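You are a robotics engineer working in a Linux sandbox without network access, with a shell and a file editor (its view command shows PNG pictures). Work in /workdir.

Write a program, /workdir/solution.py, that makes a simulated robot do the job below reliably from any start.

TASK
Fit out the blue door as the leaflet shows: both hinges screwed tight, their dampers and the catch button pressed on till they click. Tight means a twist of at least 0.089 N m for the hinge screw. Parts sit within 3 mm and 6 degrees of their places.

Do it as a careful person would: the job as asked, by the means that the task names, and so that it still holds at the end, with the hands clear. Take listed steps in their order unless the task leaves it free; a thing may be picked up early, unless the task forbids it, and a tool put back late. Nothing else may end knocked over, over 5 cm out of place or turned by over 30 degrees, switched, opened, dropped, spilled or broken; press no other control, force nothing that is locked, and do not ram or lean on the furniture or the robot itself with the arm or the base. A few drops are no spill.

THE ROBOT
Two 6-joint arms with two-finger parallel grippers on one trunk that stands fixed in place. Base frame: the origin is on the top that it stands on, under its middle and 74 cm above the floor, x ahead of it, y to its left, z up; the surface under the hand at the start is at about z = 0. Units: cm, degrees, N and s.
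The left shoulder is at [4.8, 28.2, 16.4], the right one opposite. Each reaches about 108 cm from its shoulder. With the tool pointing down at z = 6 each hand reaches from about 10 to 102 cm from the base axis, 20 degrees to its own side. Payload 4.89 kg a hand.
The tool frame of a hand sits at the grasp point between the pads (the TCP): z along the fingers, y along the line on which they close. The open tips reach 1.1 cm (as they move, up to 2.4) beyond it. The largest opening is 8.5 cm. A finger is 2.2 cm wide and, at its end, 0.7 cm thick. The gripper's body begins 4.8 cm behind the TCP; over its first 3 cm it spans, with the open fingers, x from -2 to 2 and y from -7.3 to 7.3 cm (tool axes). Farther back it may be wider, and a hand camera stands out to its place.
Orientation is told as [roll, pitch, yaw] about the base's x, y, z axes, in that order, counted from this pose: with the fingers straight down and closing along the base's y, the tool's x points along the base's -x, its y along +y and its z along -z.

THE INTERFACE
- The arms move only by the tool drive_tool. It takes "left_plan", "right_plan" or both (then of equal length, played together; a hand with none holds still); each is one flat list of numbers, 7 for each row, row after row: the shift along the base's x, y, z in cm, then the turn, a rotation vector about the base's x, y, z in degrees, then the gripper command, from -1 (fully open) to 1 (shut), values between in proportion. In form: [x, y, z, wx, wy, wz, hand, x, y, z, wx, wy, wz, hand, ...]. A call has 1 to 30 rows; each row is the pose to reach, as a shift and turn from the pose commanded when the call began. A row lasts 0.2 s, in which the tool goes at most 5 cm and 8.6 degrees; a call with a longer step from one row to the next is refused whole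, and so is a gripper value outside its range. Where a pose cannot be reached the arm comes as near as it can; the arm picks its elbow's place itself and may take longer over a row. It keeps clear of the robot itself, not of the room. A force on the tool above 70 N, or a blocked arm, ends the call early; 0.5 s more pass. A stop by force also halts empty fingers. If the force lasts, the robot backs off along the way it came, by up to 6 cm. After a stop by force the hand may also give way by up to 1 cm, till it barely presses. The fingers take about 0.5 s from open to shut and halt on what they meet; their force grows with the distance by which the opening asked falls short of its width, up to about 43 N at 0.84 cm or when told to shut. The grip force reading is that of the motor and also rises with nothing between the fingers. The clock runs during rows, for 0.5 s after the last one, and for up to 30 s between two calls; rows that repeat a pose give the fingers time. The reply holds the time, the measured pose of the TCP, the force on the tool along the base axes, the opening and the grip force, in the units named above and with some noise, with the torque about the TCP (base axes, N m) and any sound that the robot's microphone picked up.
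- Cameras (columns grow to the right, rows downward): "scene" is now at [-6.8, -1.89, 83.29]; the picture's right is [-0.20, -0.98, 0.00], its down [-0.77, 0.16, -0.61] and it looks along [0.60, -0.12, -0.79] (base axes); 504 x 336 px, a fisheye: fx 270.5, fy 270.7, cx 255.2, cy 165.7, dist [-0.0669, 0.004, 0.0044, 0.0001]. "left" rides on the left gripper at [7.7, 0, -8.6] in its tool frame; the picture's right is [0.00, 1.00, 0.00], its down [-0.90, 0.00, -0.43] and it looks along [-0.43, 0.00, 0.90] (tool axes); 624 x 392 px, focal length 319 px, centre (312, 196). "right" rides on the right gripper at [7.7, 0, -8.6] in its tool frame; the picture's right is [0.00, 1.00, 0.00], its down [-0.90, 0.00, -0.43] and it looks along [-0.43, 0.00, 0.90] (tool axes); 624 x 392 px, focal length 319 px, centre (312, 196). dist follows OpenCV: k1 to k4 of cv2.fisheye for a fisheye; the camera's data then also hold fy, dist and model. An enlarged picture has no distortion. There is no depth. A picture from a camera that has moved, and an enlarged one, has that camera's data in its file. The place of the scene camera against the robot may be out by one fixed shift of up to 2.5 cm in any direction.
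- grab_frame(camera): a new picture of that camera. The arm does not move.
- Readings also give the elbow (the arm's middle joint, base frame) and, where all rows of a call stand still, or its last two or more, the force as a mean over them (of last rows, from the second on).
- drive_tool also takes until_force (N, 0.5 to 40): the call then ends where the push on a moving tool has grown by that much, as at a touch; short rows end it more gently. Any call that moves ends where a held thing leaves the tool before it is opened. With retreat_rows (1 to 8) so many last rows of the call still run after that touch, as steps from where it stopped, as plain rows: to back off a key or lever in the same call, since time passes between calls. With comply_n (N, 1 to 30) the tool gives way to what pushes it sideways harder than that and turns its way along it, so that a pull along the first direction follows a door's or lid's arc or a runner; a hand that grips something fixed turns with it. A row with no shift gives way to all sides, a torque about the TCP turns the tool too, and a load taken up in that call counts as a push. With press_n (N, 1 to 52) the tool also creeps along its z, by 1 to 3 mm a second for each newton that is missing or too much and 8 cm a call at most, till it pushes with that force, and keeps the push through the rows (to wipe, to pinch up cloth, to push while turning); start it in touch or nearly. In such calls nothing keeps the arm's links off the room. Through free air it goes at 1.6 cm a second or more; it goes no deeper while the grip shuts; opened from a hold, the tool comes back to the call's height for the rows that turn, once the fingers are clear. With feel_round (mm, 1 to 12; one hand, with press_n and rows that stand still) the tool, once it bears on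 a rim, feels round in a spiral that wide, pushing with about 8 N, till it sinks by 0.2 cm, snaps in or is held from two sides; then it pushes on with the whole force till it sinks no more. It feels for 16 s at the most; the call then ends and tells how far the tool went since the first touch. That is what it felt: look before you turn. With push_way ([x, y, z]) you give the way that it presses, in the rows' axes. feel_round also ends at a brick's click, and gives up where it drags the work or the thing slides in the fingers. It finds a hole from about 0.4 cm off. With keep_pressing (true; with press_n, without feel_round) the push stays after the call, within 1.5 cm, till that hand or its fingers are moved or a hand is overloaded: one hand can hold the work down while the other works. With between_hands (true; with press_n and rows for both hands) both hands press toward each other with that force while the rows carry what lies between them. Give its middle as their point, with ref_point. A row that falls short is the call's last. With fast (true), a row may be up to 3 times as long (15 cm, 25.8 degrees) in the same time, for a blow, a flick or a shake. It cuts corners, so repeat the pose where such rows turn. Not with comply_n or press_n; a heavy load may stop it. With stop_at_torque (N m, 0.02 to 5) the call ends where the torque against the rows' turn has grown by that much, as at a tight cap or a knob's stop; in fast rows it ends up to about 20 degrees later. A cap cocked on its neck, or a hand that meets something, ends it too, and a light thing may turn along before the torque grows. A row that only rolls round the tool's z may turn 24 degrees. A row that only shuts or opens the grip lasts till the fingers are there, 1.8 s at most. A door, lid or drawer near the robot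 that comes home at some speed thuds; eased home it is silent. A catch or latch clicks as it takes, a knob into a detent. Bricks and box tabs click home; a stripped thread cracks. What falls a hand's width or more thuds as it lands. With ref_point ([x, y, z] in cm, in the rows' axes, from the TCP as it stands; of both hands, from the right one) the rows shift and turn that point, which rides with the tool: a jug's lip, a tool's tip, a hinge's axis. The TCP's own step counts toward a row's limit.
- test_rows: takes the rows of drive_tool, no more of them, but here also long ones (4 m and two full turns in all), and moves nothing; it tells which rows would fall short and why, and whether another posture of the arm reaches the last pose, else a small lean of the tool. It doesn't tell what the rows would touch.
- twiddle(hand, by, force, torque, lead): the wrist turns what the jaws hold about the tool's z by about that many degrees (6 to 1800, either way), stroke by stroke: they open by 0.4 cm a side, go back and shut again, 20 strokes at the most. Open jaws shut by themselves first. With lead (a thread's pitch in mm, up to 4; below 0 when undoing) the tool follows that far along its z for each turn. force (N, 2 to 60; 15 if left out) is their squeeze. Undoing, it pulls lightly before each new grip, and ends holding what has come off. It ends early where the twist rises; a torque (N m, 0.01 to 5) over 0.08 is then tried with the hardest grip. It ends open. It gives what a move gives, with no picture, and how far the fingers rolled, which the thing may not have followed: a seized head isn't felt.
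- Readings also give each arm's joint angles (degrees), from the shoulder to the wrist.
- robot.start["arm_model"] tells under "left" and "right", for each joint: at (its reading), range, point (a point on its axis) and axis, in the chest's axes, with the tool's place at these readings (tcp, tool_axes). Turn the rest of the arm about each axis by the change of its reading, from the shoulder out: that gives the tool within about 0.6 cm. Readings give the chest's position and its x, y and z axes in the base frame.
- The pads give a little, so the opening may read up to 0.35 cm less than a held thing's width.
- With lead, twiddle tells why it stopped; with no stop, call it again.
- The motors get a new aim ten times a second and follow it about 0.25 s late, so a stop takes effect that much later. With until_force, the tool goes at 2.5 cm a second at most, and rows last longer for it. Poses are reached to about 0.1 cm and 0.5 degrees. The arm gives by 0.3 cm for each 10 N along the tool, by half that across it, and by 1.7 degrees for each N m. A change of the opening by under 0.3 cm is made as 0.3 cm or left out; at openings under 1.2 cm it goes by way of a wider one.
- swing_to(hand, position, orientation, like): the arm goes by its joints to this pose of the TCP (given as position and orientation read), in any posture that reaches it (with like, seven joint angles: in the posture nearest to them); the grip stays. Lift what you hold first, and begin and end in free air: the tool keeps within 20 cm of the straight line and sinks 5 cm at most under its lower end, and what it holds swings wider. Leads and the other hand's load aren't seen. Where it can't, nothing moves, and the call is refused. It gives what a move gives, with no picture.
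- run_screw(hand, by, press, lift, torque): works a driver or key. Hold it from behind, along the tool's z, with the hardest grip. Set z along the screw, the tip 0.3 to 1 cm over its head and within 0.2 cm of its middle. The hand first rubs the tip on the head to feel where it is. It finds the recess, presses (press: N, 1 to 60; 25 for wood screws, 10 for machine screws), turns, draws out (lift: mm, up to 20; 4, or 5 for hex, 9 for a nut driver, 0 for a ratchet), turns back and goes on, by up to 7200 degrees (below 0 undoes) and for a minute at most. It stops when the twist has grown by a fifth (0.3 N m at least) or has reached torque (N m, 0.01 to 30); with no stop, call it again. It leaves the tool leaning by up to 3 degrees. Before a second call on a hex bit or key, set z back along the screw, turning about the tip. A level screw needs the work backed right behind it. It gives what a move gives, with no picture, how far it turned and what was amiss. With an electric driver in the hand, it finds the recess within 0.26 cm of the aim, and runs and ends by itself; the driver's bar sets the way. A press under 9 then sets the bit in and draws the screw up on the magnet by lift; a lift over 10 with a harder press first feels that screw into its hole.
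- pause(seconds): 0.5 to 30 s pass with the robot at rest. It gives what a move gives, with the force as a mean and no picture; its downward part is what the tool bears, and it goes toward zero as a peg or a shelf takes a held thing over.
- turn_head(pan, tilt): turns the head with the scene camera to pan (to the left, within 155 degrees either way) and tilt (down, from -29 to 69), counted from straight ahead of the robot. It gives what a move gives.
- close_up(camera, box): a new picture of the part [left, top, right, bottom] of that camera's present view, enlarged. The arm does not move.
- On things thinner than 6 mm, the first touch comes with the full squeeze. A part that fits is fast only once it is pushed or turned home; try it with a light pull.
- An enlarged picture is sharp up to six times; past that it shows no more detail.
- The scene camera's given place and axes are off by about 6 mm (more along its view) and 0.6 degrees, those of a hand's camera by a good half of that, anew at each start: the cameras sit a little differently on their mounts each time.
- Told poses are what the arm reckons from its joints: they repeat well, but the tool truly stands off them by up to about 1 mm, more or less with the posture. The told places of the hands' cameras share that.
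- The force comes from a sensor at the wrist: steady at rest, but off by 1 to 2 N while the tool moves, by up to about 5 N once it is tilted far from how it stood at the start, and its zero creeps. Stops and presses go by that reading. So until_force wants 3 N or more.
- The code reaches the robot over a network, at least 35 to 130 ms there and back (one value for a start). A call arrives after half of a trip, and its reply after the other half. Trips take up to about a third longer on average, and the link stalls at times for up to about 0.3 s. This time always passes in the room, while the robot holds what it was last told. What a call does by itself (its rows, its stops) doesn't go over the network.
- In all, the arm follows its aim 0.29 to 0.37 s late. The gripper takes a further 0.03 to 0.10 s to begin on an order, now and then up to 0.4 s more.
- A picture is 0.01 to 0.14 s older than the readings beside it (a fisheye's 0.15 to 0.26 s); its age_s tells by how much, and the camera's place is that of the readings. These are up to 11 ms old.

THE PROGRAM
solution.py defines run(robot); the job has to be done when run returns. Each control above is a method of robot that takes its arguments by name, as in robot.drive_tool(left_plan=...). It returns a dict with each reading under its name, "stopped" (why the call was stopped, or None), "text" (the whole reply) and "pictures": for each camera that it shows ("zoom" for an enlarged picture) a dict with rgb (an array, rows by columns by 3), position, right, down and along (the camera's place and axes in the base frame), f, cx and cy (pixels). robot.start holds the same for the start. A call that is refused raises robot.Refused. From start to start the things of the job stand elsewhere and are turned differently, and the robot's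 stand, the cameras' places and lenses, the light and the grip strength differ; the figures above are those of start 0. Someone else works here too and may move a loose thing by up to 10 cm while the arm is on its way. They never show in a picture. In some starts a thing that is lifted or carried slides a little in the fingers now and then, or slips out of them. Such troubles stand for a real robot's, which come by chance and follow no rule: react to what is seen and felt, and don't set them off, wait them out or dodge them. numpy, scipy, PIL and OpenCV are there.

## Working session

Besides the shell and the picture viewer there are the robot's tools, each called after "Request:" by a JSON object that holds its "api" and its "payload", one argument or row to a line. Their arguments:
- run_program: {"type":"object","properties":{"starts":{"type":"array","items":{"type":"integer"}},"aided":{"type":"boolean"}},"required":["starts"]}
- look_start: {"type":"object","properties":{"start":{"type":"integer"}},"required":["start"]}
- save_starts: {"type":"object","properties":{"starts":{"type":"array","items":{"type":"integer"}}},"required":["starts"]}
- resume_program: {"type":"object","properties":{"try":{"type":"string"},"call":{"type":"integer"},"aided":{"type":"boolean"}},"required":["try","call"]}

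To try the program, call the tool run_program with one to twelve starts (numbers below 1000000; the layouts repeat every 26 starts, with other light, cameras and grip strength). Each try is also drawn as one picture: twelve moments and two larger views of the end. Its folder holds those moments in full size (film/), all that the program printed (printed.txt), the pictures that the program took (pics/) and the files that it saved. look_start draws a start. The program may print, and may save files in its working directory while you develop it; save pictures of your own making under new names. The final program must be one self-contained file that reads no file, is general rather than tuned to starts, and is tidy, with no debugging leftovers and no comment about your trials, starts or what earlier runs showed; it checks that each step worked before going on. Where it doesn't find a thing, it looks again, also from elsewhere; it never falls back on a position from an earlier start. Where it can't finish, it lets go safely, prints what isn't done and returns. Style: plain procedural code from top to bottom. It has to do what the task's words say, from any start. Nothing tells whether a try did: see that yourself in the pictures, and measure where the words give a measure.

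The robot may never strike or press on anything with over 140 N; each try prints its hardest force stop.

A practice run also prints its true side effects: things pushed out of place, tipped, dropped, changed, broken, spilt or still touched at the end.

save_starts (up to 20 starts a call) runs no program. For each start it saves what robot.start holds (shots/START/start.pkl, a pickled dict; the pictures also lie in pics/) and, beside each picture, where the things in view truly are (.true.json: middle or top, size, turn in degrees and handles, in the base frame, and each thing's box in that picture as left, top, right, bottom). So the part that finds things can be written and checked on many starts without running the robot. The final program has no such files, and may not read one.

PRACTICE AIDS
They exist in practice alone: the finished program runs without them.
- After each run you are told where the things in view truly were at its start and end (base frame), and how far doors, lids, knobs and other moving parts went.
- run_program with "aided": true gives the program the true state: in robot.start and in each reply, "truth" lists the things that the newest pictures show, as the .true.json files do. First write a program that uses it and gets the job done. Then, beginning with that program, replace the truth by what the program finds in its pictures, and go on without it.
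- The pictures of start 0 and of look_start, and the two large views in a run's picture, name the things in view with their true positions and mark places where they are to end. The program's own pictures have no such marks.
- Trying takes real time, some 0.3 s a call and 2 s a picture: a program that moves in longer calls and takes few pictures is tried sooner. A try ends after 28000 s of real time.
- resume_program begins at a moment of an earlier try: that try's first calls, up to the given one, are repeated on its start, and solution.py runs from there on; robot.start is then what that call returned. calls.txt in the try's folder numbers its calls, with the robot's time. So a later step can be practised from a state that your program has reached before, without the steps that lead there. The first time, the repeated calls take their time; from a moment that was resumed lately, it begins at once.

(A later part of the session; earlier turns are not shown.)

```bash
cd /workdir; cat src/5find.py src/6locate.py src/7grip.py
```

```text
# ---------------------------------------------------------------- finding things from above

CELL = 0.2
GROUND = np.dstack([*np.mgrid[10:74:CELL, -62:62:CELL], np.zeros((320, 620))])


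def ramp(values, low, high):
    return np.clip((values - low) / (high - low), 0, 1).astype(np.float32)


def against_table(views, channel):
    """How much one of the tones of each pixel exceeds that of the table, which fills most of what each camera sees."""
    table = {hand: np.median([v["tones"][::8, ::8, channel] for v in views if v["hand"] == hand]) for hand in {v["hand"] for v in views}}
    return [cv2.GaussianBlur(v["tones"][..., channel], (0, 0), 1.3) - table[v["hand"]] for v in views]


def mosaic(views, images, height):
    """The images that go with the views, laid on a level plane; NaN where none shows it."""
    total, weight = 0.0, 0.0
    for view, image in zip(views, images):
        uv = project(view, GROUND + height * Z)
        values = sample(image, uv)
        w = np.clip(np.minimum(uv, np.array(image.shape[::-1]) - 1 - uv).min(2), 0, 60) * ~np.isnan(values)
        total, weight = total + w * np.nan_to_num(values), weight + w
    return np.where(weight > 0, total / (weight + 1e-6), np.nan)


def stencil(size, outlines, margin=0):
    """A mask of convex outlines, given in pixels."""
    mask = np.zeros(size, np.uint8)
    for uv in outlines:
        cv2.fillConvexPoly(mask, cv2.convexHull(np.clip(uv * 8, -1e6, 1e6).round().astype(np.int32)), 1, shift=3)
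    return cv2.dilate(mask, np.ones((2 * margin + 1,) * 2, np.uint8)) > 0


def footprint(model, T, margin=0):
    return stencil(GROUND.shape[:2], [(apply(T, s["points"]) - GROUND[0, 0])[:, 1::-1] / CELL for s in model["solids"]], margin)


def silhouette(view, model, T, margin=0):
    seen = [apply(inverse(view["camera"]) @ T, s["points"]) for s in model["solids"]]
    return stencil(view["tones"].shape[:2], [pixels(view, np.maximum(p, [-np.inf, -np.inf, 1])) for p in seen], margin)


def best_cover(likeness, model, yaws, beside=None):
    """The pose on the table at which a model covers what is like it and has the unlike beside it, with a score up to 1."""
    likeness = np.nan_to_num(likeness, nan=0.5).astype(np.float32)
    half = int(max(np.linalg.norm(s["points"][:, :2], axis=1).max() for s in (beside or model)["solids"]) / CELL) + 7
    found = []
    for yaw in yaws:
        inner, outer = (stencil((2 * half + 1,) * 2, [apply(spin(yaw * Z), s["points"])[:, 1::-1] / CELL + half for s in m["solids"]], margin)
                        for m, margin in ((model, 0), (beside, 0) if beside else (model, 6)))
        outer &= ~inner
        response = cv2.filter2D(likeness, -1, np.float32(inner / inner.sum() - outer / outer.sum()))
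        cell = np.unravel_index(response.argmax(), response.shape)
        found.append((pose(turn(yaw * Z), GROUND[cell]), response[cell]))
    return max(found, key=lambda f: f[1])


def find_fixed(views):
    """Find the door, the leaflet, the boards and the driver. Returns their poses by name, for those that were seen."""
    warmth, reaches, found = mosaic(views, against_table(views, 1), BOARD_TOP), [1.5, 1.0, 0.7, 0.5, 0.35], {}

    def better_way_round(kind, T):
        marks = {**SHAPES[kind], "solids": SHAPES[kind]["solids"][1:]}
        return max(((T @ spin(yaw * Z), fit(marks, T @ spin(yaw * Z), views, flat(0.3), [0.7, 0.5])[1]) for yaw in (0, 180)), key=lambda f: f[1])

    T, score = best_cover(ramp(warmth, -0.3, -0.42), DOOR, range(-90, 90, 3))
    note("door", score)  # DEV
    if score > 0.5:
        found["door"] = better_way_round("door", fit(DOOR, shift(DOOR_TOP * Z) @ T, views, flat(1), reaches)[0])[0]
        warmth[footprint(DOOR, T, 5)] = 0
    T, score = best_cover(ramp(warmth, -0.06, -0.14), LEAFLET_FOOT, range(-45, 46, 3), BEFORE_LEAFLET)
    note("leaflet", score)  # DEV
    if score > 0.3:
        found["leaflet"] = fit(LEAFLET, T, views, flat(0.5), reaches[1:])[0]
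        warmth[footprint(LEAFLET, T, 15)] = 0
    black, yellow = (mosaic(views, against_table(views, channel), 2.5) for channel in (0, 2))
    T, score = best_cover(np.maximum(ramp(black, -0.5, -0.7), ramp(yellow, 0.02, 0.08)) * (warmth != 0), DRIVER, range(0, 360, 5))
    note("driver", score)  # DEV
    if score > 0.5:
        found["driver"] = fit(DRIVER, shift(BOARD_TOP * Z) @ T, views, flat(0.5), reaches[2:])[0]
    for _ in range(2):
        T, score = best_cover(ramp(warmth, 0.03, 0.13), BARE_BOARD, range(-90, 90, 3))
        note("board", score)  # DEV
        if score > 0.2:
            warmth[footprint(BARE_BOARD, T)] = 0
            T = fit(BARE_BOARD, T, views, flat(1), reaches)[0]
            ways = {kind: better_way_round(kind, T) for kind in ("hinge board", "screw board") if kind not in found}
            note(ways.keys(), [w[1] for w in ways.values()])  # DEV
            kind = max(ways, key=lambda k: ways[k][1])
            found[kind] = ways[kind][0]
    return found


def specks(view, warmth):
    """How much each pixel is like a small steel thing: greyer than what is round it, and rich in corners."""
    around = cv2.medianBlur(np.uint8(255 * ramp(warmth, -1, 1)), 41) / 127.5 - 1
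    grey = cv2.GaussianBlur(np.float32(around - warmth), (0, 0), 2.5)
    corners = cv2.cornerMinEigenVal(cv2.GaussianBlur(view["tones"][..., 0], (0, 0), 1), 11)
    return np.maximum(grey, 0) * np.sqrt(np.maximum(corners, 0)) / 0.05


def strangeness(view, warmth, kind):
    """How much each pixel is like a part of this kind that isn't known yet."""
    image = specks(view, warmth) if kind == "screw" else ramp(warmth, -0.03, -0.2)
    image[silhouette(view, DOOR, door()["pose"], 4)] = np.nan
    face = silhouette(view, DOOR_FACE, door()["pose"]) & ~silhouette(view, DOOR_MARKS, door()["pose"], 4)
    if face.sum() > 3000:
        image[face] = ramp(warmth[face] - np.median(warmth[face]), 0.07, 0.17)
    for thing in state["things"]:
        if thing["kind"].endswith("board"):
            image[silhouette(view, BOARD_LABEL, thing["pose"], 3)] *= 0.3
        elif thing is not door():
            image[silhouette(view, thing["shape"], thing["pose"], 4 if thing["kind"] in PARTS else 10)] = np.nan
    return image


def candidates(views, kind):
    """Points near which the middle of a part of this kind may lie, the likeliest first."""
    likeness = np.nan_to_num(mosaic(views, [strangeness(v, w, kind) for v, w in zip(views, against_table(views, 1))], 1.4))
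    likeness[GROUND[..., 0] < 14] = 0
    while True:
        T, score = best_cover(likeness, SHAPES[kind], range(0, 360, 10) if kind in ("hinge", "damper") else [0])
        note("cand", kind, T[:2, 3], score)  # DEV
        if score < (0.08 if kind == "screw" else 0.3):
            return
        centre = middle_of(kind, T)
        on_door = (np.abs(apply(inverse(door()["pose"]), centre)[:2]) < [12, 14.9]).all()
        yield np.array([*centre[:2], 2.5 if on_door else 1.2])
        likeness[footprint(SHAPES[kind], T, 4)] = 0

# ---------------------------------------------------------------- finding a part from close by

def attitudes(kind):
    """The ways in which a part may lie."""
    if kind in ("screw", "button"):
        return [np.eye(3), turn(180 * Y)] + [turn(yaw * Z) @ turn(tilt * Y) for tilt in (25, 55, 79, 100, 130, 155) for yaw in range(0, 360, 18)]
    leans = [np.eye(3)] + [turn(22 * turn(way * Z) @ X) for way in range(0, 360, 60)] + [turn(roll * X) for roll in (90, 180, 270)]
    return [turn(yaw * Z) @ lean for lean in leans for yaw in range(0, 360, 15)]


def edge_maps(view):
    """A quarter-size map of the edges that face each of eight ways."""
    gx, gy = slopes(view, 2)
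    maps = []
    for way in np.arange(8) * np.pi / 8:
        across, along = (np.linalg.norm(gx * np.cos(a) + gy * np.sin(a), axis=2) for a in (way, way + np.pi / 2))
        strength = np.maximum(across - 0.6 * along, 0)
        maps.append(np.pad(cv2.GaussianBlur(cv2.dilate(np.float32(strength ** 2 / (strength ** 2 + 0.05 ** 2)), np.ones((3, 3))), (0, 0), 1.2), 40))
    return np.array(maps)


def rough_poses(kind, views, centre):
    """For each attitude, the place near centre where the outline best meets the edges in all views; the best first."""
    _, middle, radius = PARTS[kind]
    reach, step = 0.9 + radius / 10, radius / 20
    grid = centre + np.mgrid[-reach:reach:step, -reach:reach:step, -1.2:1.6:step].reshape(3, -1).T
    moves = [np.clip(np.round((project(v, grid) - project(v, centre)) / 4).astype(int), -40, 40) + 40 for v in views]
    maps, found = [edge_maps(v) for v in views], []
    for R in attitudes(kind):
        score = np.zeros(len(grid))
        for view, moved, edges in zip(views, moves, maps):
            T = inverse(view["camera"]) @ pose(R, centre - R @ middle)
            points, normals, _ = contour({**SHAPES[kind], "loops": []}, T, view, radius / 16)
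            ways = np.round(np.arctan2(normals[:, 1], normals[:, 0]) * 8 / np.pi).astype(int) % 8
            cells = np.round(pixels(view, apply(T, points)) / 4).astype(int)
            if len(points):
                score += np.mean([edges[w, v:v + 81, u:u + 81] for w, (u, v) in zip(ways, cells)], 0)[moved[:, 1], moved[:, 0]]
        found.append((score.max(), pose(R, grid[score.argmax()] - R @ middle)))
    return [T for _, T in sorted(found, key=lambda f: -f[0])]


def middle_of(kind, T):
    return apply(T, PARTS[kind][1])


def refit(kind, T, views, spread, frame=None):
    reaches = PARTS[kind][2] * np.array([0.1, 0.08, 0.06, 0.045, 0.035, 0.03])
    return fit(SHAPES[kind], T, views, spread, reaches, shift(middle_of(kind, T)) if frame is None else frame)


def lowest(kind, T):
    return min(apply(T, s["points"])[:, 2].min() for s in SHAPES[kind]["solids"])


def locate(kind, views, centre):
    """The pose of a part near centre, and the share of its outline that the pictures show."""
    fits = [refit(kind, T, views, [0.5] * 3 + [20] * 3) for T in rough_poses(kind, views, centre)[:6]]
    T, share = max(fits, key=lambda f: f[1])
    if kind == "screw" and abs(angle(T[:3, 2], Z) - LYING) < 13:
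        T = pose(turn((LYING - angle(T[:3, 2], Z)) * unit(np.cross(Z, T[:3, 2]))) @ T[:3, :3], T[:3, 3])
        drop = min((level + 0.43 - T[2, 3] for level in (0, BOARD_TOP, DOOR_TOP)), key=abs)
        if abs(drop) < 0.25:
            return refit(kind, shift(drop * Z) @ T, views, flat(0.2, 10))
    return max(fits, key=lambda f: f[1])

# ---------------------------------------------------------------- choosing a grasp

def askew_holds(T):
    """Holds on a lying screw from every side: with the pads on both ends, or, as a last resort, on one end alone."""
    points, ways = np.vstack([s["points"] for s in SCREW["solids"]]), []
    for askew in range(15, 166, 5):
        way, across = (T[:3, :3].T @ turn(a * Z) @ T[:3, 0] for a in (askew, askew + 90))
        depth, side = points @ way, points @ across
        ends = [side[depth < depth.min() + 0.07], side[depth > depth.max() - 0.07]]
        low, high = max(e.min() for e in ends) - 0.9, min(e.max() for e in ends) + 0.9
        middle = way * (depth.min() + depth.max()) / 2 + across * (low + high) / 2
        ways.append((T, middle, way, np.ptp(depth), (high - low) / 2, ROUGH + abs(np.sin(np.radians(2 * askew))) / 2 + 0.3))
        if askew % 15 == 0:
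            ways.append((T, middle, way, np.ptp(depth), np.ptp(side) / 2 + 0.7, ROUGH + 4))
    return ways


def holds(part):
    """Ways to hold a part: its pose, the middle between the pads and the line of closing in its frame,
    the width, how far the pads may be off centre, and a cost."""
    kind, T = part["kind"], part["pose"]
    if kind == "hinge":
        return [(T, [x, 0, 1.1], Y, 1.4, 0, (x - 3.2) / 8) for x in (3.2, 4.2, 5.4)] + [(T, [-0.5, y, 0.1], X, 1.8, 0.3, ROUGH) for y in (2.9, -2.9)]
    if kind == "damper":
        return [(T, [x, 0, 1.35], Y, 2.3, 0, abs(x) / 3) for x in (0, 0.7, -0.7)] + [(T, [-0.45, 0, 1.35], X, 3.9, 0.7, ROUGH)]
    head = ([0, 0, 0.16], X, 0.88, 0.85, 0) if kind == "screw" else ([0, 0, 0.5], X, 2.0, 0.75, 0)
    upright = abs(T[2, 2]) > 0.85
    level = unit(np.cross(T[:3, 2], X if upright else Z))
    T = pose(np.c_[level, np.cross(T[:3, 2], level), T[:3, 2]], T[:3, 3])
    turns = [T @ spin(a * Z) for a in range(0, 180, 15)] if upright else [T]
    ways = [(P, *head) for P in turns]
    if kind == "screw" and T[2, 2] < -0.3:
        ways += [(P, [0, 0, -0.65], X, 0.49, 0.85, ROUGH) for P in turns]
    return ways + (askew_holds(T) if kind == "screw" and not upright else [])


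def grasps(part):
    """The grasps of a part that keep clear of everything else, the best first."""
    depths = {"hinge": (0.45, 0.15), "damper": (0.45, 0.2), "button": (0.3, 0.05), "screw": (0.27, 0.1)}[part["kind"]]
    others, found = obstacles(part), []
    for (T, middle, way, width, leeway, cost), depth in itertools.product(holds(part), depths):
        y = T[:3, :3] @ way
        if abs(y[2]) > 0.7:
            continue
        up = unit(Z - y[2] * y)
        pitches = (0, 15, -15) if cost > ROUGH else (0, 10, -10, 20, -20, 30, -30, 40, -40, 45, 50, 55, 60)
        choices = [(flip, pitch, part_off * leeway) for flip, pitch, part_off in itertools.product((1, -1), pitches, (0, 0.5, -0.5, 0.8, -0.8, 1, -1) if leeway else (0,))
                   if pitch * part_off < 30]
        poses = []
        for flip, pitch, offset in choices:
            R = np.c_[np.cross(flip * y, -up), flip * y, -up] @ turn(pitch * Y)
            poses.append(pose(R, apply(T, middle) - R @ [offset, 0, tip_length(width) - depth]))
        shut = clouds_at(poses, hand_cloud(width))
        room = clearance(shut, others, 0.6)
        keep = np.flatnonzero((room > 0.07) & (clearance(shut, [placed(s, T, 0.03) for s in part["shape"]["solids"]], 0.1) > -0.03))
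        for slack in (0.5, 0.27) if len(keep) else ():
            wide = clouds_at([poses[i] for i in keep], hand_cloud(width + 2 * slack))
            gaps = np.min([room[keep]] + [clearance(wide + d * up, others, 0.6) for d in (0, 0.8, 2)], axis=0)
            found += [{"cost": cost + 3 * (depths[0] - depth) + abs(choices[i][1]) / 100 + choices[i][2] ** 2 / 3 - 2 * gap - slack + 0.03 / gap ** 2,
                       "tool": poses[i], "held": inverse(poses[i]) @ T, "contact": apply(inverse(poses[i]) @ T, middle),
                       "width": width, "opening": width + 2 * slack, "up": up, "rough": cost >= ROUGH or depth < 0.12, "gap": gap}
                      for i, gap in zip(keep, gaps) if gap > 0.07]
    for grasp in found:
        grasp["cost"] += sum(np.linalg.norm((grasp["tool"] - T) * [5, 5, 5, 1]) < 3 for T in state["failed"])
    return sorted(found, key=lambda g: g["cost"])


def in_reach(hand, poses):
    """Whether the hand can come down to the first of these poses and go on through the others."""
    above = raised(poses[0], 9)
    return any(all(follow(hand, line(state["aim"][hand], above, long_way, 2.0) + [T], False) for T in poses) for long_way in windings(hand, above))


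def best_place(part, grasp, places, hand, limit=np.inf):
    """Of the places, the one to which a hand best brings a part that it holds so, with its cost; None if there is none.

    A place is a cost and the poses that the part is to go through there.
    """
    back = inverse(grasp["held"])
    ends = [(cost + 2 * (1 + (poses[0] @ back)[2, 2]), poses) for cost, poses in places if (poses[0] @ back)[2, 2] < -0.7]
    ends = [(cost, poses) for cost, poses in ends if cost < limit]
    if not ends:
        return None
    cloud = apply(back, hand_cloud(grasp["width"] + 0.7))
    gaps = clearance(clouds_at(np.concatenate([poses for _, poses in ends]), cloud), obstacles(part), 0.6).reshape(len(ends), -1).min(1)
    ranked = sorted(((cost + 0.6 - gap, poses) for (cost, poses), gap in zip(ends, gaps) if gap > 0.2), key=lambda r: r[0])
    return next(((cost, poses) for cost, poses in ranked[:12] if cost < limit and in_reach(hand, [P @ back for P in poses])), None)


def choose(part, options, places, hand):
    """The best grasp from which the hand can bring the part to one of the places; None if there is none."""
    best, least = None, np.inf
    for grasp in options:
        if grasp["cost"] > least:
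            break
        end = best_place(part, grasp, places, hand, least - grasp["cost"] - 0.05)
        if end and in_reach(hand, [grasp["tool"]]):
            best, least = {**grasp, "hand": hand}, grasp["cost"] + end[0]
    return best


def free_spot(part, hand):
    """A point of the door where there is room to lay a part down."""
    others = [middle_of(t["kind"], t["pose"]) for t in state["things"] if t["kind"] in PARTS and t is not part]
    return max((apply(door()["pose"], [-4.5, y * SIDE[hand], 0]) for y in (6, -6, 10)), key=lambda p: min([np.linalg.norm(p - q) for q in others] + [7]))


def resting_places(part, hand):
    """How a part can be laid down on the door so that it is easier to take: head or top toward the arm, or upward."""
    kind, spot = part["kind"], free_spot(part, hand)
    tilts = {"screw": {0: 0, LYING: 1, 100: 3, 120: 5}, "button": {0: 0, 90: 2, 105: 4}, "damper": {0: 0, 90: 2, -90: 2}, "hinge": {17: 0}}[kind]
    ways = [(turn(tilt * (Y if kind == "hinge" else -X)), cost) for tilt, cost in tilts.items()] + [(holds(part)[0][0][:3, :3], 8)]
    places = []
    for (R, cost), yaw in itertools.product(ways, range(0, 360, 20)):
        R = turn(yaw * Z) @ R
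        T = pose(R, spot - R @ PARTS[kind][1])
        astray = np.linalg.norm(R[:2, 2]) - R[:2, 2] @ (turn(75 * SIDE[hand] * Z) @ X)[:2]
        places.append((cost + 2 * astray, [shift((DOOR_TOP - lowest(kind, T)) * Z) @ T]))
    return places


def plan(part, goals):
    """A grasp that takes the part straight to one of its goals, or else one that lays it down for a better grasp."""
    options, hands = grasps(part), nearer_first(part["pose"][:3, 3])
    firm = [g for g in options if not g["rough"] and g["gap"] > 0.15]
    if part["kind"] == "screw":
        firm = [g for g in firm if angle(g["held"][:3, 2], MOUNT[:3, 3] - g["contact"]) > 28]
    for hand in hands:
        for direct in (True, False):
            grasp = choose(part, firm, goals, hand) if direct else choose(part, options, resting_places(part, hand), hand)
            if grasp:
                return {**grasp, "direct": direct}
    return None
```

```bash
cd /workdir; cat src/8job.py
```

```text
# ---------------------------------------------------------------- keeping track of things

SEEN = 0.25
STIFFNESS = 33.0


def loose(kind=None):
    return [t for t in state["things"] if t["kind"] in PARTS and kind in (None, t["kind"]) and "seat" not in t]


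def fitted():
    return [t for t in state["things"] if "seat" in t]


def set_pose(thing, T):
    """Note where a thing is; what is fitted to the door goes with it."""
    thing["pose"] = T
    for part in fitted():
        part["pose"] = door()["pose"] @ part["seat"]


def attach(part, seat):
    part["seat"], part["pose"] = seat, door()["pose"] @ seat


def track(thing, views, point, but=None):
    """Follow the door or a board, which slide easily, in pictures of a point. Tells whether the pictures show it.

    The parts on the door help, and each hinge may have turned in its cup.
    """
    things = [thing] + [t for t in fitted() if thing is door() and t is not but]

    def moved(x, i):
        return shift(point) @ nudge([*x[:2], 0, 0, 0, x[2]]) @ shift(-point) @ things[i]["pose"] @ spin(x[3 + i] * Z)

    sights = [(t["shape"], v, lambda x, view, i=i: inverse(view["camera"]) @ moved(x, i)) for i, t in enumerate(things) for v in screened(views, t)]
    spread = [0.3, 0.3, 1.0 if thing is door() else 0.2] + [1.5 if t["kind"] == "hinge" else 0.01 for t in things]
    x, share = align(sights, spread, [0.6, 0.4, 0.25, 0.15, 0.1, 0.07], 0.05)
    if share > SEEN:
        for i, part in enumerate(things[1:]):
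            part["seat"] = part["seat"] @ spin(x[4 + i] * Z)
        set_pose(thing, moved(x, 0))
    note("track", thing["kind"], x[:3], [round(float(turn_vector(t["seat"][:3, :3])[2]), 2) for t in things if t["kind"] == "hinge"], "share %.2f" % share)  # DEV
    return share > SEEN


def note_fixed(views):
    for kind, T in find_fixed(views).items():
        set_pose((known(kind) or [add_thing(kind, T)])[0], T)


def look_over_table():
    """Find the fixed things in an overview, which is taken from elsewhere each time. Returns its pictures."""
    tag("over")  # DEV
    views = overview(*((0, 0), (4, 60), (-3, -60))[state["surveys"] % 3])
    state["surveys"] += 1
    note_fixed(views)
    return views


def inspect(part):
    """Look closely at the place where a part should be, and note how it lies. Tells whether it is there."""
    kind, radius = part["kind"], PARTS[part["kind"]][2]
    tag("see_" + kind)  # DEV
    for attempt in range(2):
        centre, views = middle_of(kind, part["pose"]), []
        for hand in nearer_first(centre):
            views += look_round(hand, centre, radius, 90 + 60 * attempt) if len(views) < 2 else []
        if len(views) < 2:
            return False
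        part["pose"], share = locate(kind, views, centre)
        middle = middle_of(kind, part["pose"])
        note("located", kind, middle, "from", centre, "tilt", angle(part["pose"][:3, 2], Z).round(), "share %.2f" % share)  # DEV
        if share < SEEN - 0.08 or (share > SEEN + 0.07 and np.linalg.norm((middle - centre)[:2]) < radius / 2):
            break
    slabs = [(t, placed(t["shape"]["solids"][0], t["pose"])) for t in known("door") + known("hinge board") + known("screw board")]
    others = [placed(s, t["pose"]) for t in loose() + fitted() if t is not part for s in t["shape"]["solids"]]
    if share < SEEN + 0.03 or clearance(middle[None, None], [s for _, s in slabs] + others)[0] < 0.1:
        return False
    for thing, slab in slabs:
        if kind == "screw" and clearance(np.array([[[*middle[:2], 0.8]]]), [slab])[0] < 1.9:
            track(thing, views, middle)
    return True


def find_parts(views):
    """Seek the parts that are missing in an overview."""
    for kind, (count, middle, _) in PARTS.items():
        places = itertools.islice(candidates(views, kind), count + 4)
        while len(known(kind)) < count and (centre := next(places, None)) is not None:
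            part = add_thing(kind, shift(centre - middle))
            if not inspect(part):
                forget(part)


def next_part(kind):
    """The loose part of this kind that is easiest to take, freshly looked at; None if none is found."""
    for attempt in range(4):
        if state["lost"] or not loose(kind):
            state["lost"] = False
            for part in loose() if attempt > 1 else ():
                forget(part)
            find_parts(look_over_table())
        if loose(kind):
            part = min(loose(kind), key=lambda p: (not p.get("laid"), min([g["cost"] for g in grasps(p)] + [99]) + 3 * p.get("setbacks", 0)))
            if inspect(part):
                return part
            forget(part)
            state["lost"] = True
    return None

# ---------------------------------------------------------------- handling

def holding(hand):
    """Whether the part is still between the fingers; one that is gone has to be sought again."""
    if state["load"][hand] and reading(hand, "width") < 0.25:
        note("SLIPPED OUT")  # DEV
        state["load"][hand], state["lost"] = None, True
    return state["load"][hand] is not None


def upward_force(hand):
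    return reading(hand, "contact_force")[2]


def resists(hand, free):
    """Whether what the hand holds stands a light pull; free is the force that was read in free air."""
    here = shift((upward_force(hand) - free) / STIFFNESS * Z) @ state["aim"][hand]
    play(hand, [shift(0.22 * Z) @ here] * 3)
    pull = free - upward_force(hand)
    note("pull %.1f" % pull)  # DEV
    play(hand, [shift(0.1 * Z) @ here] + [here] * 2)
    return pull > 3.3


def take(part, grasp):
    """Pick a part up. Tells whether it is in the hand."""
    hand, kind, up = grasp["hand"], part["kind"], grasp["up"]
    tag("take_" + kind)  # DEV
    set_fingers(hand, grasp["opening"])
    if not travel(hand, shift(2.5 * up) @ grasp["tool"]):
        return False
    view = snap(hand, middle_of(kind, part["pose"]), PARTS[kind][2])
    T, share = refit(kind, part["pose"], screened([view], part), flat(0.15, 2))
    note("hover", (T - part["pose"])[:3, 3], "%.1f share %.2f" % (difference(T, part["pose"])[1], share))  # DEV
    if share < SEEN - 0.05 or difference(T, part["pose"])[0] > 0.4:
        return False
    G = T @ inverse(part["pose"]) @ grasp["tool"]
    if move(hand, shift(1.8 * up) @ G) and lower(hand, G, 5) < 0.17:
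        free = upward_force(hand)
        part["held"] = inverse(tool(hand)) @ G @ grasp["held"]
        part["held"][1, 3] = grasp["held"][1, 3]
        width = set_fingers(hand, 0)
        if width > 0.25 and (grasp["rough"] or abs(width - grasp["width"]) < 0.25) and not (part.get("was set") and resists(hand, free)):
            forget(part)
            state["load"][hand] = part
            move(hand, shift(2.5 * up) @ G)
            return holding(hand)
        set_fingers(hand, grasp["opening"])
    move(hand, shift(2.5 * up) @ G)
    return False


def look_at_load(hand, grasp):
    """Measure how the part sits between the pads. Tells whether the picture shows it.

    One picture doesn't tell the depth, so the part is only taken to have swung, or slid across the line of sight.
    """
    part = state["load"][hand]
    kind, T = part["kind"], tool(hand) @ part["held"]
    ray = unit((grasp["contact"] - MOUNT[:3, 3]) * [1, 0, 1])
    frame = tool(hand) @ pose(np.c_[np.cross(Y, ray), Y, ray], grasp["contact"])
    views = screened([snap(hand, middle_of(kind, T), PARTS[kind][2])], part)
    fits = []
    for slide, swung, cocked in itertools.product((0, -0.25, 0.25, -0.5, 0.5), (0, -15, 15, -30, 30), (0, -3, 3)):
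        if not cocked or not (slide or swung):
            moved = bool(slide or swung)
            start = frame @ nudge([slide, 0, 0, cocked, swung, 0]) @ inverse(frame) @ T
            found, share = refit(kind, start, views, [0.15 if moved else 0.05, 0.03, 0.01, 2, 8 if moved else 3, 2], frame)
            fits.append((share - 0.08 * moved, found))
    share, best = max(fits, key=lambda f: f[0])
    d = inverse(frame) @ best @ inverse(T) @ frame  # DEV
    note("load", kind, d[:3, 3], turn_vector(d[:3, :3]), "share %.2f plain %.2f" % (share, fits[0][0]))  # DEV
    if share > SEEN - 0.05:
        part["held"] = inverse(tool(hand)) @ best
    return share > SEEN - 0.05


def let_go(hand):
    """Open a little and leave the part where it is."""
    part, state["load"][hand] = state["load"][hand], None
    part["pose"] = tool(hand) @ part["held"]
    state["things"].append(part)
    set_fingers(hand, max(reading(hand, "width") + 0.7, 1.4))
    rise(hand, 3)


def lay_down(hand, grasp):
    """Set the part in the hand down on the door, by touch."""
    part = state["load"][hand]
    tag("lay_" + part["kind"])  # DEV
    for attempt in range(4):
        end = attempt < 2 and best_place(part, {**grasp, "held": part["held"]}, resting_places(part, hand), hand)
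        above = shift(1.6 * Z) @ end[1][0] @ inverse(part["held"]) if end else pose(facing(0), free_spot(part, hand) + 9 * Z)
        if travel(hand, above) or not holding(hand):
            break
        rise(hand, 3)
    for _ in range(16):
        if not holding(hand) or lower(hand, shift(-2.5 * Z) @ state["aim"][hand], 4) > 0.2:
            break
    if holding(hand):
        part["laid"] = True
        let_go(hand)

# ---------------------------------------------------------------- fitting

# How far above its seat a part comes to rest when it is set in, and how far above that its lower end is clear.
ENTRY = {"hinge": (0.0, 1.6), "screw": (1.05, 0.6), "damper": (0.15, 1.2), "button": (0.2, 1.2)}
TIGHT = 0.089
LEAD = 0.18
STARTING_TURN = 40


def entries(kind, seat):
    """The places from which a part can be set on its seat. A screw is then turned a little, to start its thread."""
    P = door()["pose"] @ seat @ shift(ENTRY[kind][0] * Z)
    return [(0, [P @ spin((a - b) * Z) for b in ((0, STARTING_TURN / 2, STARTING_TURN) if kind == "screw" else [0])])
            for a in (range(0, 360, 20) if kind in ("screw", "button") else [0])]


def start_thread(hand, free):
    """Turn the screw that the hand has set on its hole, with a light push. Tells whether the thread has caught."""
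    held = state["load"][hand]["held"]
    axis = shift((state["aim"][hand] @ held)[:3, 3])
    play(hand, [shift(-0.17 * Z) @ axis @ spin(-a * Z) @ inverse(axis) @ state["aim"][hand] for a in np.clip(np.arange(-14, STARTING_TURN + 21, 7), 0, STARTING_TURN)])
    return holding(hand) and resists(hand, free)


def set_in(hand, grasp, seat):
    """Bring the part in the hand to its seat, set it in and let go. Tells whether it went in."""
    part = state["load"][hand]
    kind = part["kind"]
    tag("set_" + kind)  # DEV
    for _ in range(4):
        end = holding(hand) and best_place(part, {**grasp, "held": part["held"]}, entries(kind, seat), hand)
        if not end:
            return False
        way, E = [inverse(door()["pose"]) @ P for P in end[1]], end[1][0] @ inverse(part["held"])
        if not travel(hand, shift(3.5 * Z - 3.5 * unit(E[:3, 0] * [1, 1, 0])) @ E, end[1][-1] @ inverse(part["held"])):
            continue
        spot = apply(door()["pose"], seat[:3, 3])
        if not track(door(), [snap(hand, spot, 5.5)], spot):
            look_over_table()
            continue
        if not holding(hand) or not look_at_load(hand, grasp):
            return False
        if not best_place(part, {**grasp, "held": part["held"]}, [(0, [door()["pose"] @ P for P in way])], hand):
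            continue
        E = door()["pose"] @ way[0] @ inverse(part["held"])
        if move(hand, shift(3 * Z) @ E) and move(hand, shift(ENTRY[kind][1] * Z) @ E) and holding(hand):
            free = upward_force(hand)
            lower(hand, shift(-0.4 * Z) @ E, 6)
            note("entry", (tool(hand) @ part["held"] - door()["pose"] @ way[0])[:3, 3])  # DEV
            if holding(hand) and tool(hand)[2, 3] - E[2, 3] < 0.25 and (kind != "screw" or start_thread(hand, free)):
                part["was set"] = True
                let_go(hand)
                return True
        note("SETBACK entry")  # DEV
        rise(hand, 3)
    return False


def measure(hand, part, seat, heights):
    """Look at a part on its seat, at about one of these heights above it. Returns its pose against the seat; None if it isn't there."""
    kind = part["kind"]
    for attempt in range(2):
        tag("check_" + kind)  # DEV
        spot = middle_of(kind, door()["pose"] @ seat @ shift(np.mean(heights) * Z))
        views = look_round(hand, spot, max(4.0, 1.2 * PARTS[kind][2]), 60 + 60 * attempt)
        if not track(door(), views, spot, part):
            look_over_table()
            continue
        S, views = door()["pose"] @ seat, screened(views, part)
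        T, share = max((refit(kind, S @ shift(z * Z), views, [0.1, 0.1, 0.15, 2, 2, 2]) for z in heights), key=lambda f: f[1])
        off = inverse(S) @ T
        note("measured", kind, off[:3, 3], turn_vector(off[:3, :3]), "share %.2f" % share)  # DEV
        if share > SEEN and np.linalg.norm(off[:2, 3]) < 0.27 and angle(off[:3, 2], Z) < 5:
            part["pose"] = T
            return off
    return None


def upright(hand, point, yaw=0):
    """The tool pointing down with its fingertips at a point of the door, turned so far from closing along the hinges' arms."""
    return door()["pose"] @ pose(facing(yaw - 90 * SIDE[hand]), point + tip_length(0.9) * Z)


def grips_head(hand):
    return 0.7 < set_fingers(hand, 0) < 1.05


def run_down(hand, seat, height):
    """Spin a screw in between the fingertips, in long strokes, till its head is just short of the flange."""
    tag("run")  # DEV
    set_fingers(hand, 1.4)
    if not travel(hand, upright(hand, seat[:3, 3] + (height + 1.2) * Z)):
        return
    strokes = int((height - 0.1) / LEAD * 360 / 240) + 1
    sink = (height - 0.1) / strokes
    stroke = 360 * sink / LEAD
    roll(hand, stroke / 2 - SIDE[hand] * reading(hand, "joint angles")[6], 20)
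    if lower(hand, shift(-1.1 * Z) @ state["aim"][hand], 5) < 0.17:
        for left in reversed(range(strokes)):
            if not grips_head(hand) or roll(hand, -stroke, 20, np.clip(height - 0.17, 0, sink)) or not left:
                break
            height -= sink
            set_fingers(hand, 1.4)
            roll(hand, stroke, 20)
    set_fingers(hand, 1.4)
    rise(hand, 3)


def tighten(hand, seat):
    """Turn a screw in short strokes, clear of the hinge's knuckle, till it stands the twist. Tells whether it does."""
    tag("tighten")  # DEV
    set_fingers(hand, 1.4)
    if not travel(hand, upright(hand, seat[:3, 3] + 1.2 * Z)):
        return False
    lower(hand, upright(hand, seat[:3, 3] - 0.4 * Z), 4)
    flange = tool(hand)[2, 3] - upright(hand, seat[:3, 3])[2, 3]
    note("flange %.3f" % flange)  # DEV
    start, firm = upright(hand, seat[:3, 3] + (flange + 0.1) * Z, 35), 0
    if abs(flange) < 0.2 and rise(hand, 0.1):
        for _ in range(16):
            if not move(hand, start) or not grips_head(hand):
                break
            if firm == 2:
                roll(hand, -50, 2.5)
                firm += 1
                break
            stopped = roll(hand, -70, 4, stop_at_torque=TIGHT + 0.005)
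            firm = firm + 1 if stopped and (firm == 0 or difference(tool(hand), start)[1] < 25) else int(stopped)
            set_fingers(hand, 1.4)
    set_fingers(hand, 1.4)
    rise(hand, 3)
    return firm == 3


def screw_home(seat):
    """Screw the screw that stands in this hole down and tight. Tells whether it is."""
    screw = min(known("screw"), key=lambda s: np.linalg.norm((s["pose"] - door()["pose"] @ seat)[:2, 3]))
    for attempt in range(6):
        checkpoint("home")  # DEV
        hand = nearer_first(screw["pose"][:3, 3])[attempt > 3]
        off = measure(hand, screw, seat, np.arange(0, 1.2, 0.15))
        if off is None:
            continue
        attach(screw, seat @ shift(off[2, 3] * Z))
        if off[2, 3] > 0.25:
            run_down(hand, seat, off[2, 3])
        elif tighten(hand, seat):
            attach(screw, seat)
            return True
    return False


def press_home(hand, part, seat):
    """Press a part with the shut fingertips till it clicks. Tells whether it has clicked and sits on its seat."""
    heights = [0, ENTRY[part["kind"]][0]]
    if measure(hand, part, seat, heights) is None:
        return False
    if state["clicks"]:
        return True
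    tag("press")  # DEV
    # A damper overhangs the door, so it is pressed on its inner half, where the door doesn't tip.
    top = apply(seat, [-0.6, 0, 1.9] if part["kind"] == "damper" else [0, 0, 0.96])
    set_fingers(hand, 0)
    if travel(hand, upright(hand, top + 1.2 * Z)):
        lower(hand, upright(hand, top - 0.3 * Z), 5)
        for force in (22, 30, 38, 45, 52):
            if not state["clicks"]:
                play(hand, [state["aim"][hand]] * 10, press_n=force)
        rise(hand, 3)
    return state["clicks"] > 0 and measure(hand, part, seat, heights) is not None


def settle(hand, part, seat):
    """Check a hinge that was set in, or press a damper or the button home. Tells whether the part is as it should be."""
    if part["kind"] == "screw":
        return True
    checkpoint("fast", hand=hand, part=part, seat=seat)  # DEV
    if part["kind"] == "hinge":
        off = measure(hand, part, seat, [0])
        return off is not None and off[2, 3] < 0.25 and difference(off, np.eye(4))[1] < 2
    return press_home(hand, part, seat)


def install(kind, seat):
    """Fetch a part of this kind and fit it on a seat, which is given in the door's frame. Tells whether that worked."""
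    for _ in range(12):
        checkpoint(kind)  # DEV
        part = next_part(kind)
        if part is None:
            return False
        grasp = plan(part, entries(kind, seat))
        note("PLAN", kind, grasp and {k: np.round(v, 2).tolist() if k not in ("hand", "rough", "direct") else v for k, v in grasp.items() if k not in ("tool", "held", "place")}, grasp and angle(grasp["tool"][:3, 2], -Z).round())  # DEV
        if grasp is None or not take(part, grasp):
            note("SETBACK take")  # DEV
            part["setbacks"], part["laid"] = part.get("setbacks", 0) + 1, False
            state["failed"] += [grasp["tool"]] if grasp else []
            continue
        hand, state["clicks"] = grasp["hand"], 0
        if grasp["direct"] and set_in(hand, grasp, seat):
            if settle(hand, part, seat):
                attach(part, seat @ shift(ENTRY[kind][0] * Z) if kind == "screw" else seat)
                return True
            note("SETBACK fast")  # DEV
            part["laid"] = True
        elif holding(hand):
            note("SETBACK set_in" if grasp["direct"] else "")  # DEV
            lay_down(hand, grasp)
    return False


def prepare():
    """Find the door, learn the cameras' places from it, and find the parts. Tells whether the door was found."""
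    for _ in range(3):
        views = look_over_table()
        if known("door"):
            tag("cal")  # DEV
            calibrate("right", True)
            calibrate("left", False)
            for view in views:
                view["tool"] = shift(state["offset"][view["hand"]]) @ view["tool"]
                view["camera"] = view["tool"] @ state["mount"][view["hand"]]
            note_fixed(views)
            find_parts(views)
            return True
    return False


def do_step(kind, place):
    """Fit a part, or tighten a screw, at a place on the door. Tells whether that worked."""
    if kind == "tightening":
        return screw_home(shift(place))
    if kind == "damper":
        hinge = min(known("hinge"), key=lambda h: np.linalg.norm(h["seat"][:3, 3] - place))
        return install(kind, hinge["seat"] @ shift(DAMPER_SEAT))
    return install(kind, shift(place))


DAMPER_SEAT = [4.5, 0, 0.88]
HOLES = [cup + hole + 0.21 * Z for cup in CUPS for hole in FLANGE_HOLES]
STEPS = ([("hinge", cup) for cup in CUPS] + [("screw", hole) for hole in HOLES] + [("tightening", hole) for hole in HOLES]
         + [("damper", cup) for cup in CUPS] + [("button", BUTTON_HOLE)])


def run(robot):
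    steps = list(STEPS)
    wake(robot)
    if prepare():
        while steps and do_step(*steps[0]):
            print(steps[0][0], "done", state["reply"]["clock"])  # DEV
            steps.pop(0)
            state["step"] = len(STEPS) - len(steps)  # DEV
    for hand in SIDE:
        park(hand)
    checkpoint("end")  # DEV
    print("Not done: " + ", ".join(kind for kind, _ in steps) if steps else "The door is fitted out.")
```

```bash
cd /workdir; cat dev/t_plan.py dev/planlib.py dev/hooks.py dev/build.sh dev/resume.py dev/notes.sh dev/calls.sh; tail -n 8 /tmp/p0.txt /tmp/p1.txt; grep -v -E "LAY|dir" /tmp/p0.txt /tmp/p1.txt | head
```

```text
from planlib import *
for l in (range(int(sys.argv[1]),26,2) if len(sys.argv)==2 else map(int,sys.argv[1:])):
    D,parts=scene(l); r=RUNS[l]
    n=dict.fromkeys(PARTS,0)
    for kind in ('hinge','screw','damper','button'):
      for i,p in parts.items():
        if p['kind']!=kind: continue
        j=n[kind]; n[kind]+=1
        if kind=='hinge': seat=shift(CUPS[j]); goals=[D@seat]
        if kind=='screw': seat=shift(CUPS[j//2]+FLANGE_HOLES[j%2]+.21*Z); goals=[D@seat@shift(1.05*Z)@spin(a*Z) for a in range(0,360,20)]
        if kind=='damper': seat=shift(CUPS[j]+[4.5,0,.88]); goals=[D@seat@shift(.15*Z)]
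        if kind=='button': seat=shift(BUTTON_HOLE); goals=[D@seat@shift(.4*Z)@spin(a*Z) for a in range(0,360,20)]
        t0=time.time(); out=[]
        if kind=='screw':
            vs=loadall(r+'/v*_%s%d.pkl'%(kind,i))
            for t in state['things']:
                if t['kind'] in ('door','screw board','hinge board') and clearance(middle_of(kind,p['pose'])[None,None],[placed(t['shape']['solids'][0],t['pose'])],4)[0]<4:
                    for v in vs: v['hand']='right'
                    state['load']=dict.fromkeys(SIDE)
                    T,sh=fit(t['shape'],t['pose'],screened(vs,t),flat(.3,.2),[.5,.35,.2,.12,.08],shift(p['pose'][:3,3]))
                    d=(inverse(t['pose'])@T)[:2,3]
                    
                    t['pose']=T
        for _ in range(4):
            g=plan(p,entries(kind,seat))
            if g: g['place']=best_place(p,g,entries(kind,seat) if g['direct'] else resting_places(p,g['hand']),g['hand'])[1][0]
            out.append(show(g))
            if g is None or g['direct']: break
            P=g['place']
            if kind=='screw' and angle(P[:3,2],Z)>85 and angle(P[:3,2],Z)<150:
                P=pose(turn((LYING-angle(P[:3,2],Z))*unit(np.cross(Z,P[:3,2])))@P[:3,:3],[*P[:2,3],2.23])
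            p['pose']=P
        attach(p,seat@shift(1.05*Z*(kind=='screw')))
        if len(out)>1 or 'none' in out or time.time()-t0>8: print('%2d/%d %s'%(l,i,kind),' || '.join(out),'%.0fs'%(time.time()-t0),flush=True)
      if kind=='screw':
        for hole in HOLES:
            h=nearer_first(apply(D,hole))[0]; T=upright(h,hole+.3*Z); scr=min(known('screw'),key=lambda s:np.linalg.norm(s['pose'][:3,3]-apply(D,hole)))
            J=reading(h,'joint angles')
            for P in line(state['aim'][h],T): J=solve_joints(h,P,J)
            y0=-SIDE[h]*J[6]
            poses=[T@spin(-(y0+a)*Z) for a in range(-120,121,20)]
            gap=clearance(clouds_at(poses,hand_cloud(1.5)),obstacles(scr)).min()
            ok=[in_reach(h,[P]) for P in poses]
            if gap<.15 or not all(ok) or not in_reach(h,[upright(h,hole,a) for a in (0,35,-35)]): print(l,'hole',hole,h,'gap',gap.round(2),np.int8(ok))
    for top in [c+[3.9,0,2.78] for c in CUPS]+[BUTTON_HOLE+Z]:
        print(l,'press',top,[in_reach(h,[upright(h,top)]) for h in SIDE]) if not all(in_reach(h,[upright(h,top)]) for h in SIDE) else 0
from lib import *
F=pickle.load(open('/workdir/data/tmp/fixed.pkl','rb')); L={k:pickle.load(open('/workdir/data/tmp/loc_%s.pkl'%k,'rb')) for k in PARTS}
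s=pickle.load(open('/workdir/shots/0/start.pkl','rb'))
class R: start=s
state.update(robot=R,reply=dict(s),things=[],failed=[],aim={},resting={},offset=dict.fromkeys(SIDE,np.zeros(3)))
for h in SIDE:
    J=solve_joints(h,rest_pose(h),reading(h,'joint angles')); state['reply'][h+'_joint angles']=J; state['aim'][h]=rest_pose(h); state['resting'][h]=np.vstack(arm_lines(h,J))
def show(g): return 'none' if g is None else '%s %s w%.2f gap %.2f lean %.0f>%.0f tilt %.0f'%(g['hand'][0],'dir' if g['direct'] else 'LAY',g['width'],g['gap'],angle(g['tool'][:3,2],-Z),angle((g['place']@inverse(g['held']))[:3,2],-Z),angle(g['place'][:3,2],Z))
def scene(l):
    r=RUNS[l]; state['things']=[]
    for k,T in F[r].items(): add_thing(k,T)
    parts={}
    for k in PARTS:
        for (rr,i),(T,sh) in L[k].items():
            if rr==r and sh>.25: parts[i]=add_thing(k,T)
    return F[r]['door'],parts
def topview(c,rad,extra=()):
    S=200/rad; im=np.full((400,400,3),255,np.uint8)
    def px(p): return np.int32(np.c_[200-(p[:,1]-c[1])*S,200-(p[:,0]-c[0])*S])
    for t in state['things']:
        for s in t['shape']['solids']:
            cv2.polylines(im,[cv2.convexHull(px(apply(t['pose'],s['points'])))],True,(0,0,255) if t['kind'] in PARTS else (200,100,0))
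    for e in extra:
        for u in px(e): cv2.circle(im,tuple(map(int,u)),1,(0,150,0))
    return im

import pickle, time, re, os
np.set_printoptions(suppress=True, linewidth=200, precision=3)
def record(view, rgb):
    n = state["shots"] = state.get("shots", 0) + 1
    view["n"] = n
    d = {k: v for k, v in view.items() if k in ("hand", "tool", "opening", "camera", "f", "centre")}
    d["tag"] = state.get("tag", "")
    d["jpg"] = cv2.imencode(".png", rgb[..., ::-1])[1]
    pickle.dump(d, open("v%03d_%s.pkl" % (n, d["tag"]), "wb"))
    note("   view", n, d["tag"])
def tag(t): state["tag"] = t
_call = call
_log = open("log.txt", "w")
_t0 = time.time()
def note(*a): print(*a, file=_log, flush=True)
def checkpoint(name, **extra):
    d = {k: v for k, v in state.items() if k not in ("robot", "reply")}
    d["last"] = {k: v for k, v in state["reply"].items() if k != "pictures"}
    d["start"] = {k: v for k, v in state["robot"].start.items()}
    d["start"]["pictures"] = {k: {**p, "rgb": np.zeros(p["rgb"].shape[:2] + (0,))} for k, p in d["start"]["pictures"].items()}
    pickle.dump((d, extra), open("ck%04d_%s.pkl" % (state.get("calls", 0), name), "wb"))
    note("CHECKPOINT", state.get("calls", 0), name, "real %.0f cpu %.0f" % (time.time() - _t0, time.process_time()))
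def call(name, **arguments):
    try: reply = _call(name, **arguments)
    except Exception as e:
        note("REFUSED", name, e); raise
    if reply.get("stopped") == "refused":
        note("REFUSED", name, reply["text"]); return reply
    state["calls"] = state.get("calls", 0) + 1
    if name == "test_rows":
        if "every row is in reach" not in reply["text"]: note("NOREACH", state["calls"], reply["text"].replace("\n", " | ")[:500])
    elif name != "close_up":
        h = arguments.get("hand") or ("left" if "left_plan" in arguments else "right")
        opts = {k: v for k, v in arguments.items() if "plan" not in k}
        extra = [l for l in reply["text"].split("\n") if l.startswith("heard") or not ("joints allow" in l or any(l.startswith(p) for p in ("left_", "right_", "clock", "chest", "head")))]
        if h + "_position" in reply:
            note(state["calls"], state.get("tag", ""), h[0], "t", reply["clock"], "n", len(arguments.get(h + "_plan", [])) // 7, opts or "", "p", np.round(tool(h)[:3, 3], 2), "o", reply[h + "_orientation"], "F", reply[h + "_contact_force"],
             "Tq", reply[h + "_torque"], "w", reply[h + "_width"], "g", reply[h + "_finger_force"], "J", np.round(reply[h + "_joint angles"]).astype(int), "|", reply["stopped"] or "", " ".join(extra)[:300])
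    return reply
#!/bin/bash
cd /workdir; cat src/[1-8]*.py dev/hooks.py "$@" > solution.py; python3 -m py_compile solution.py && echo built
# usage: resume.py checkpoint.pkl  -> builds solution.py that goes on from that checkpoint (call number in its name)
import sys, base64, zlib, subprocess
blob = base64.b85encode(zlib.compress(open(sys.argv[1], 'rb').read(), 9)).decode()
extra = open(sys.argv[2]).read() if len(sys.argv) > 2 else ''
open('/tmp/res.py', 'w').write('''
import base64, zlib
BLOB = %r
class Proxy:
    def __init__(self, robot, start): self.__dict__.update(r=robot, start=start)
    def __getattr__(self, n): return getattr(self.r, n)
def restore(robot):
    d, extra = pickle.loads(zlib.decompress(base64.b85decode(BLOB)))
    start = d.pop("start")
    state.update(d); state.update(robot=Proxy(robot, start))
    for t in state["things"]: t["shape"] = SHAPES[t["kind"]]
    state["reply"] = robot.start if "left_position" in robot.start else state.get("last")
    return extra
def run(robot):
    extra = restore(robot)
    if "part" in extra:
        if settle(**extra):
            attach(extra["part"], extra["seat"]); state["step"] = state.get("step", 0) + 1
    steps = list(STEPS)[state.get("step", len(fitted())):][:LIMIT]
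    while steps and do_step(*steps[0]):
        print(steps[0][0], "done", state["reply"]["clock"])
        steps.pop(0); state["step"] = state.get("step", 0) + 1
    for hand in SIDE: park(hand)
    checkpoint("end")
    print("Not done:", [s[0] for s in steps])
LIMIT = 13
''' % blob + extra)
subprocess.run(['/workdir/dev/build.sh', '/tmp/res.py'])
#!/bin/bash
grep -vE "^[0-9]+ |^   view|^$|^cand|^door|^leaflet|^driver|^board|^dict_keys" /workdir/runs/$1/log.txt | sed 's/  */ /g' | cut -c1-${2:-150}
#!/bin/bash
# calls.sh try from to
awk -v a=$2 -v b=$3 '/^[0-9]+ /{n=$1} n>=a && n<=b' /workdir/runs/$1/log.txt | sed 's/  */ /g; s/ J \[[^]]*\]//; s/\[ /[/g; s/ \]/]/g; s/stopped in row/STOP/; s/(.... hand)//; s/(..... hand)//' | cut -c1-${4:-200}
==> /tmp/p0.txt <==
18/6 screw r LAY w1.70 gap 0.48 lean 0>0 tilt 79 || r dir w0.88 gap 0.41 lean 60>19 tilt 0 8s
18/8 button r dir w2.00 gap 0.60 lean 0>0 tilt 0 11s
20/2 screw r LAY w0.49 gap 0.60 lean 50>10 tilt 120 || r dir w0.88 gap 0.33 lean 60>19 tilt 0 23s
20/5 screw r LAY w1.69 gap 0.25 lean 0>0 tilt 79 || r dir w0.88 gap 0.41 lean 60>19 tilt 0 8s
20/6 screw r LAY w0.88 gap 0.57 lean 0>0 tilt 79 || r dir w0.88 gap 0.41 lean 60>19 tilt 0 11s
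20/8 button r dir w2.00 gap 0.60 lean 1>1 tilt 0 11s
22/5 screw r dir w0.88 gap 0.30 lean 55>24 tilt 0 11s
22/8 button r dir w2.00 gap 0.60 lean 1>0 tilt 0 12s

==> /tmp/p1.txt <==
23/2 screw r LAY w0.88 gap 0.57 lean 0>0 tilt 79 || r dir w0.88 gap 0.41 lean 60>19 tilt 0 11s
23/3 screw r LAY w1.70 gap 0.48 lean 0>0 tilt 79 || r dir w0.88 gap 0.41 lean 60>19 tilt 0 8s
23/7 screw r LAY w1.70 gap 0.37 lean 0>0 tilt 79 || r dir w0.88 gap 0.41 lean 60>19 tilt 0 8s
23/5 damper l LAY w3.90 gap 0.60 lean 0>26 tilt 0 || l dir w2.30 gap 0.60 lean 0>0 tilt 0 2s
23/8 button r dir w2.00 gap 0.60 lean 0>0 tilt 0 11s
25/4 screw r dir w0.88 gap 0.30 lean 55>24 tilt 0 8s
25/5 screw r LAY w1.70 gap 0.37 lean 0>0 tilt 79 || r dir w0.88 gap 0.41 lean 60>19 tilt 0 8s
25/7 screw r LAY w0.88 gap 0.57 lean 0>0 tilt 79 || r dir w0.88 gap 0.41 lean 60>19 tilt 0 12s
```

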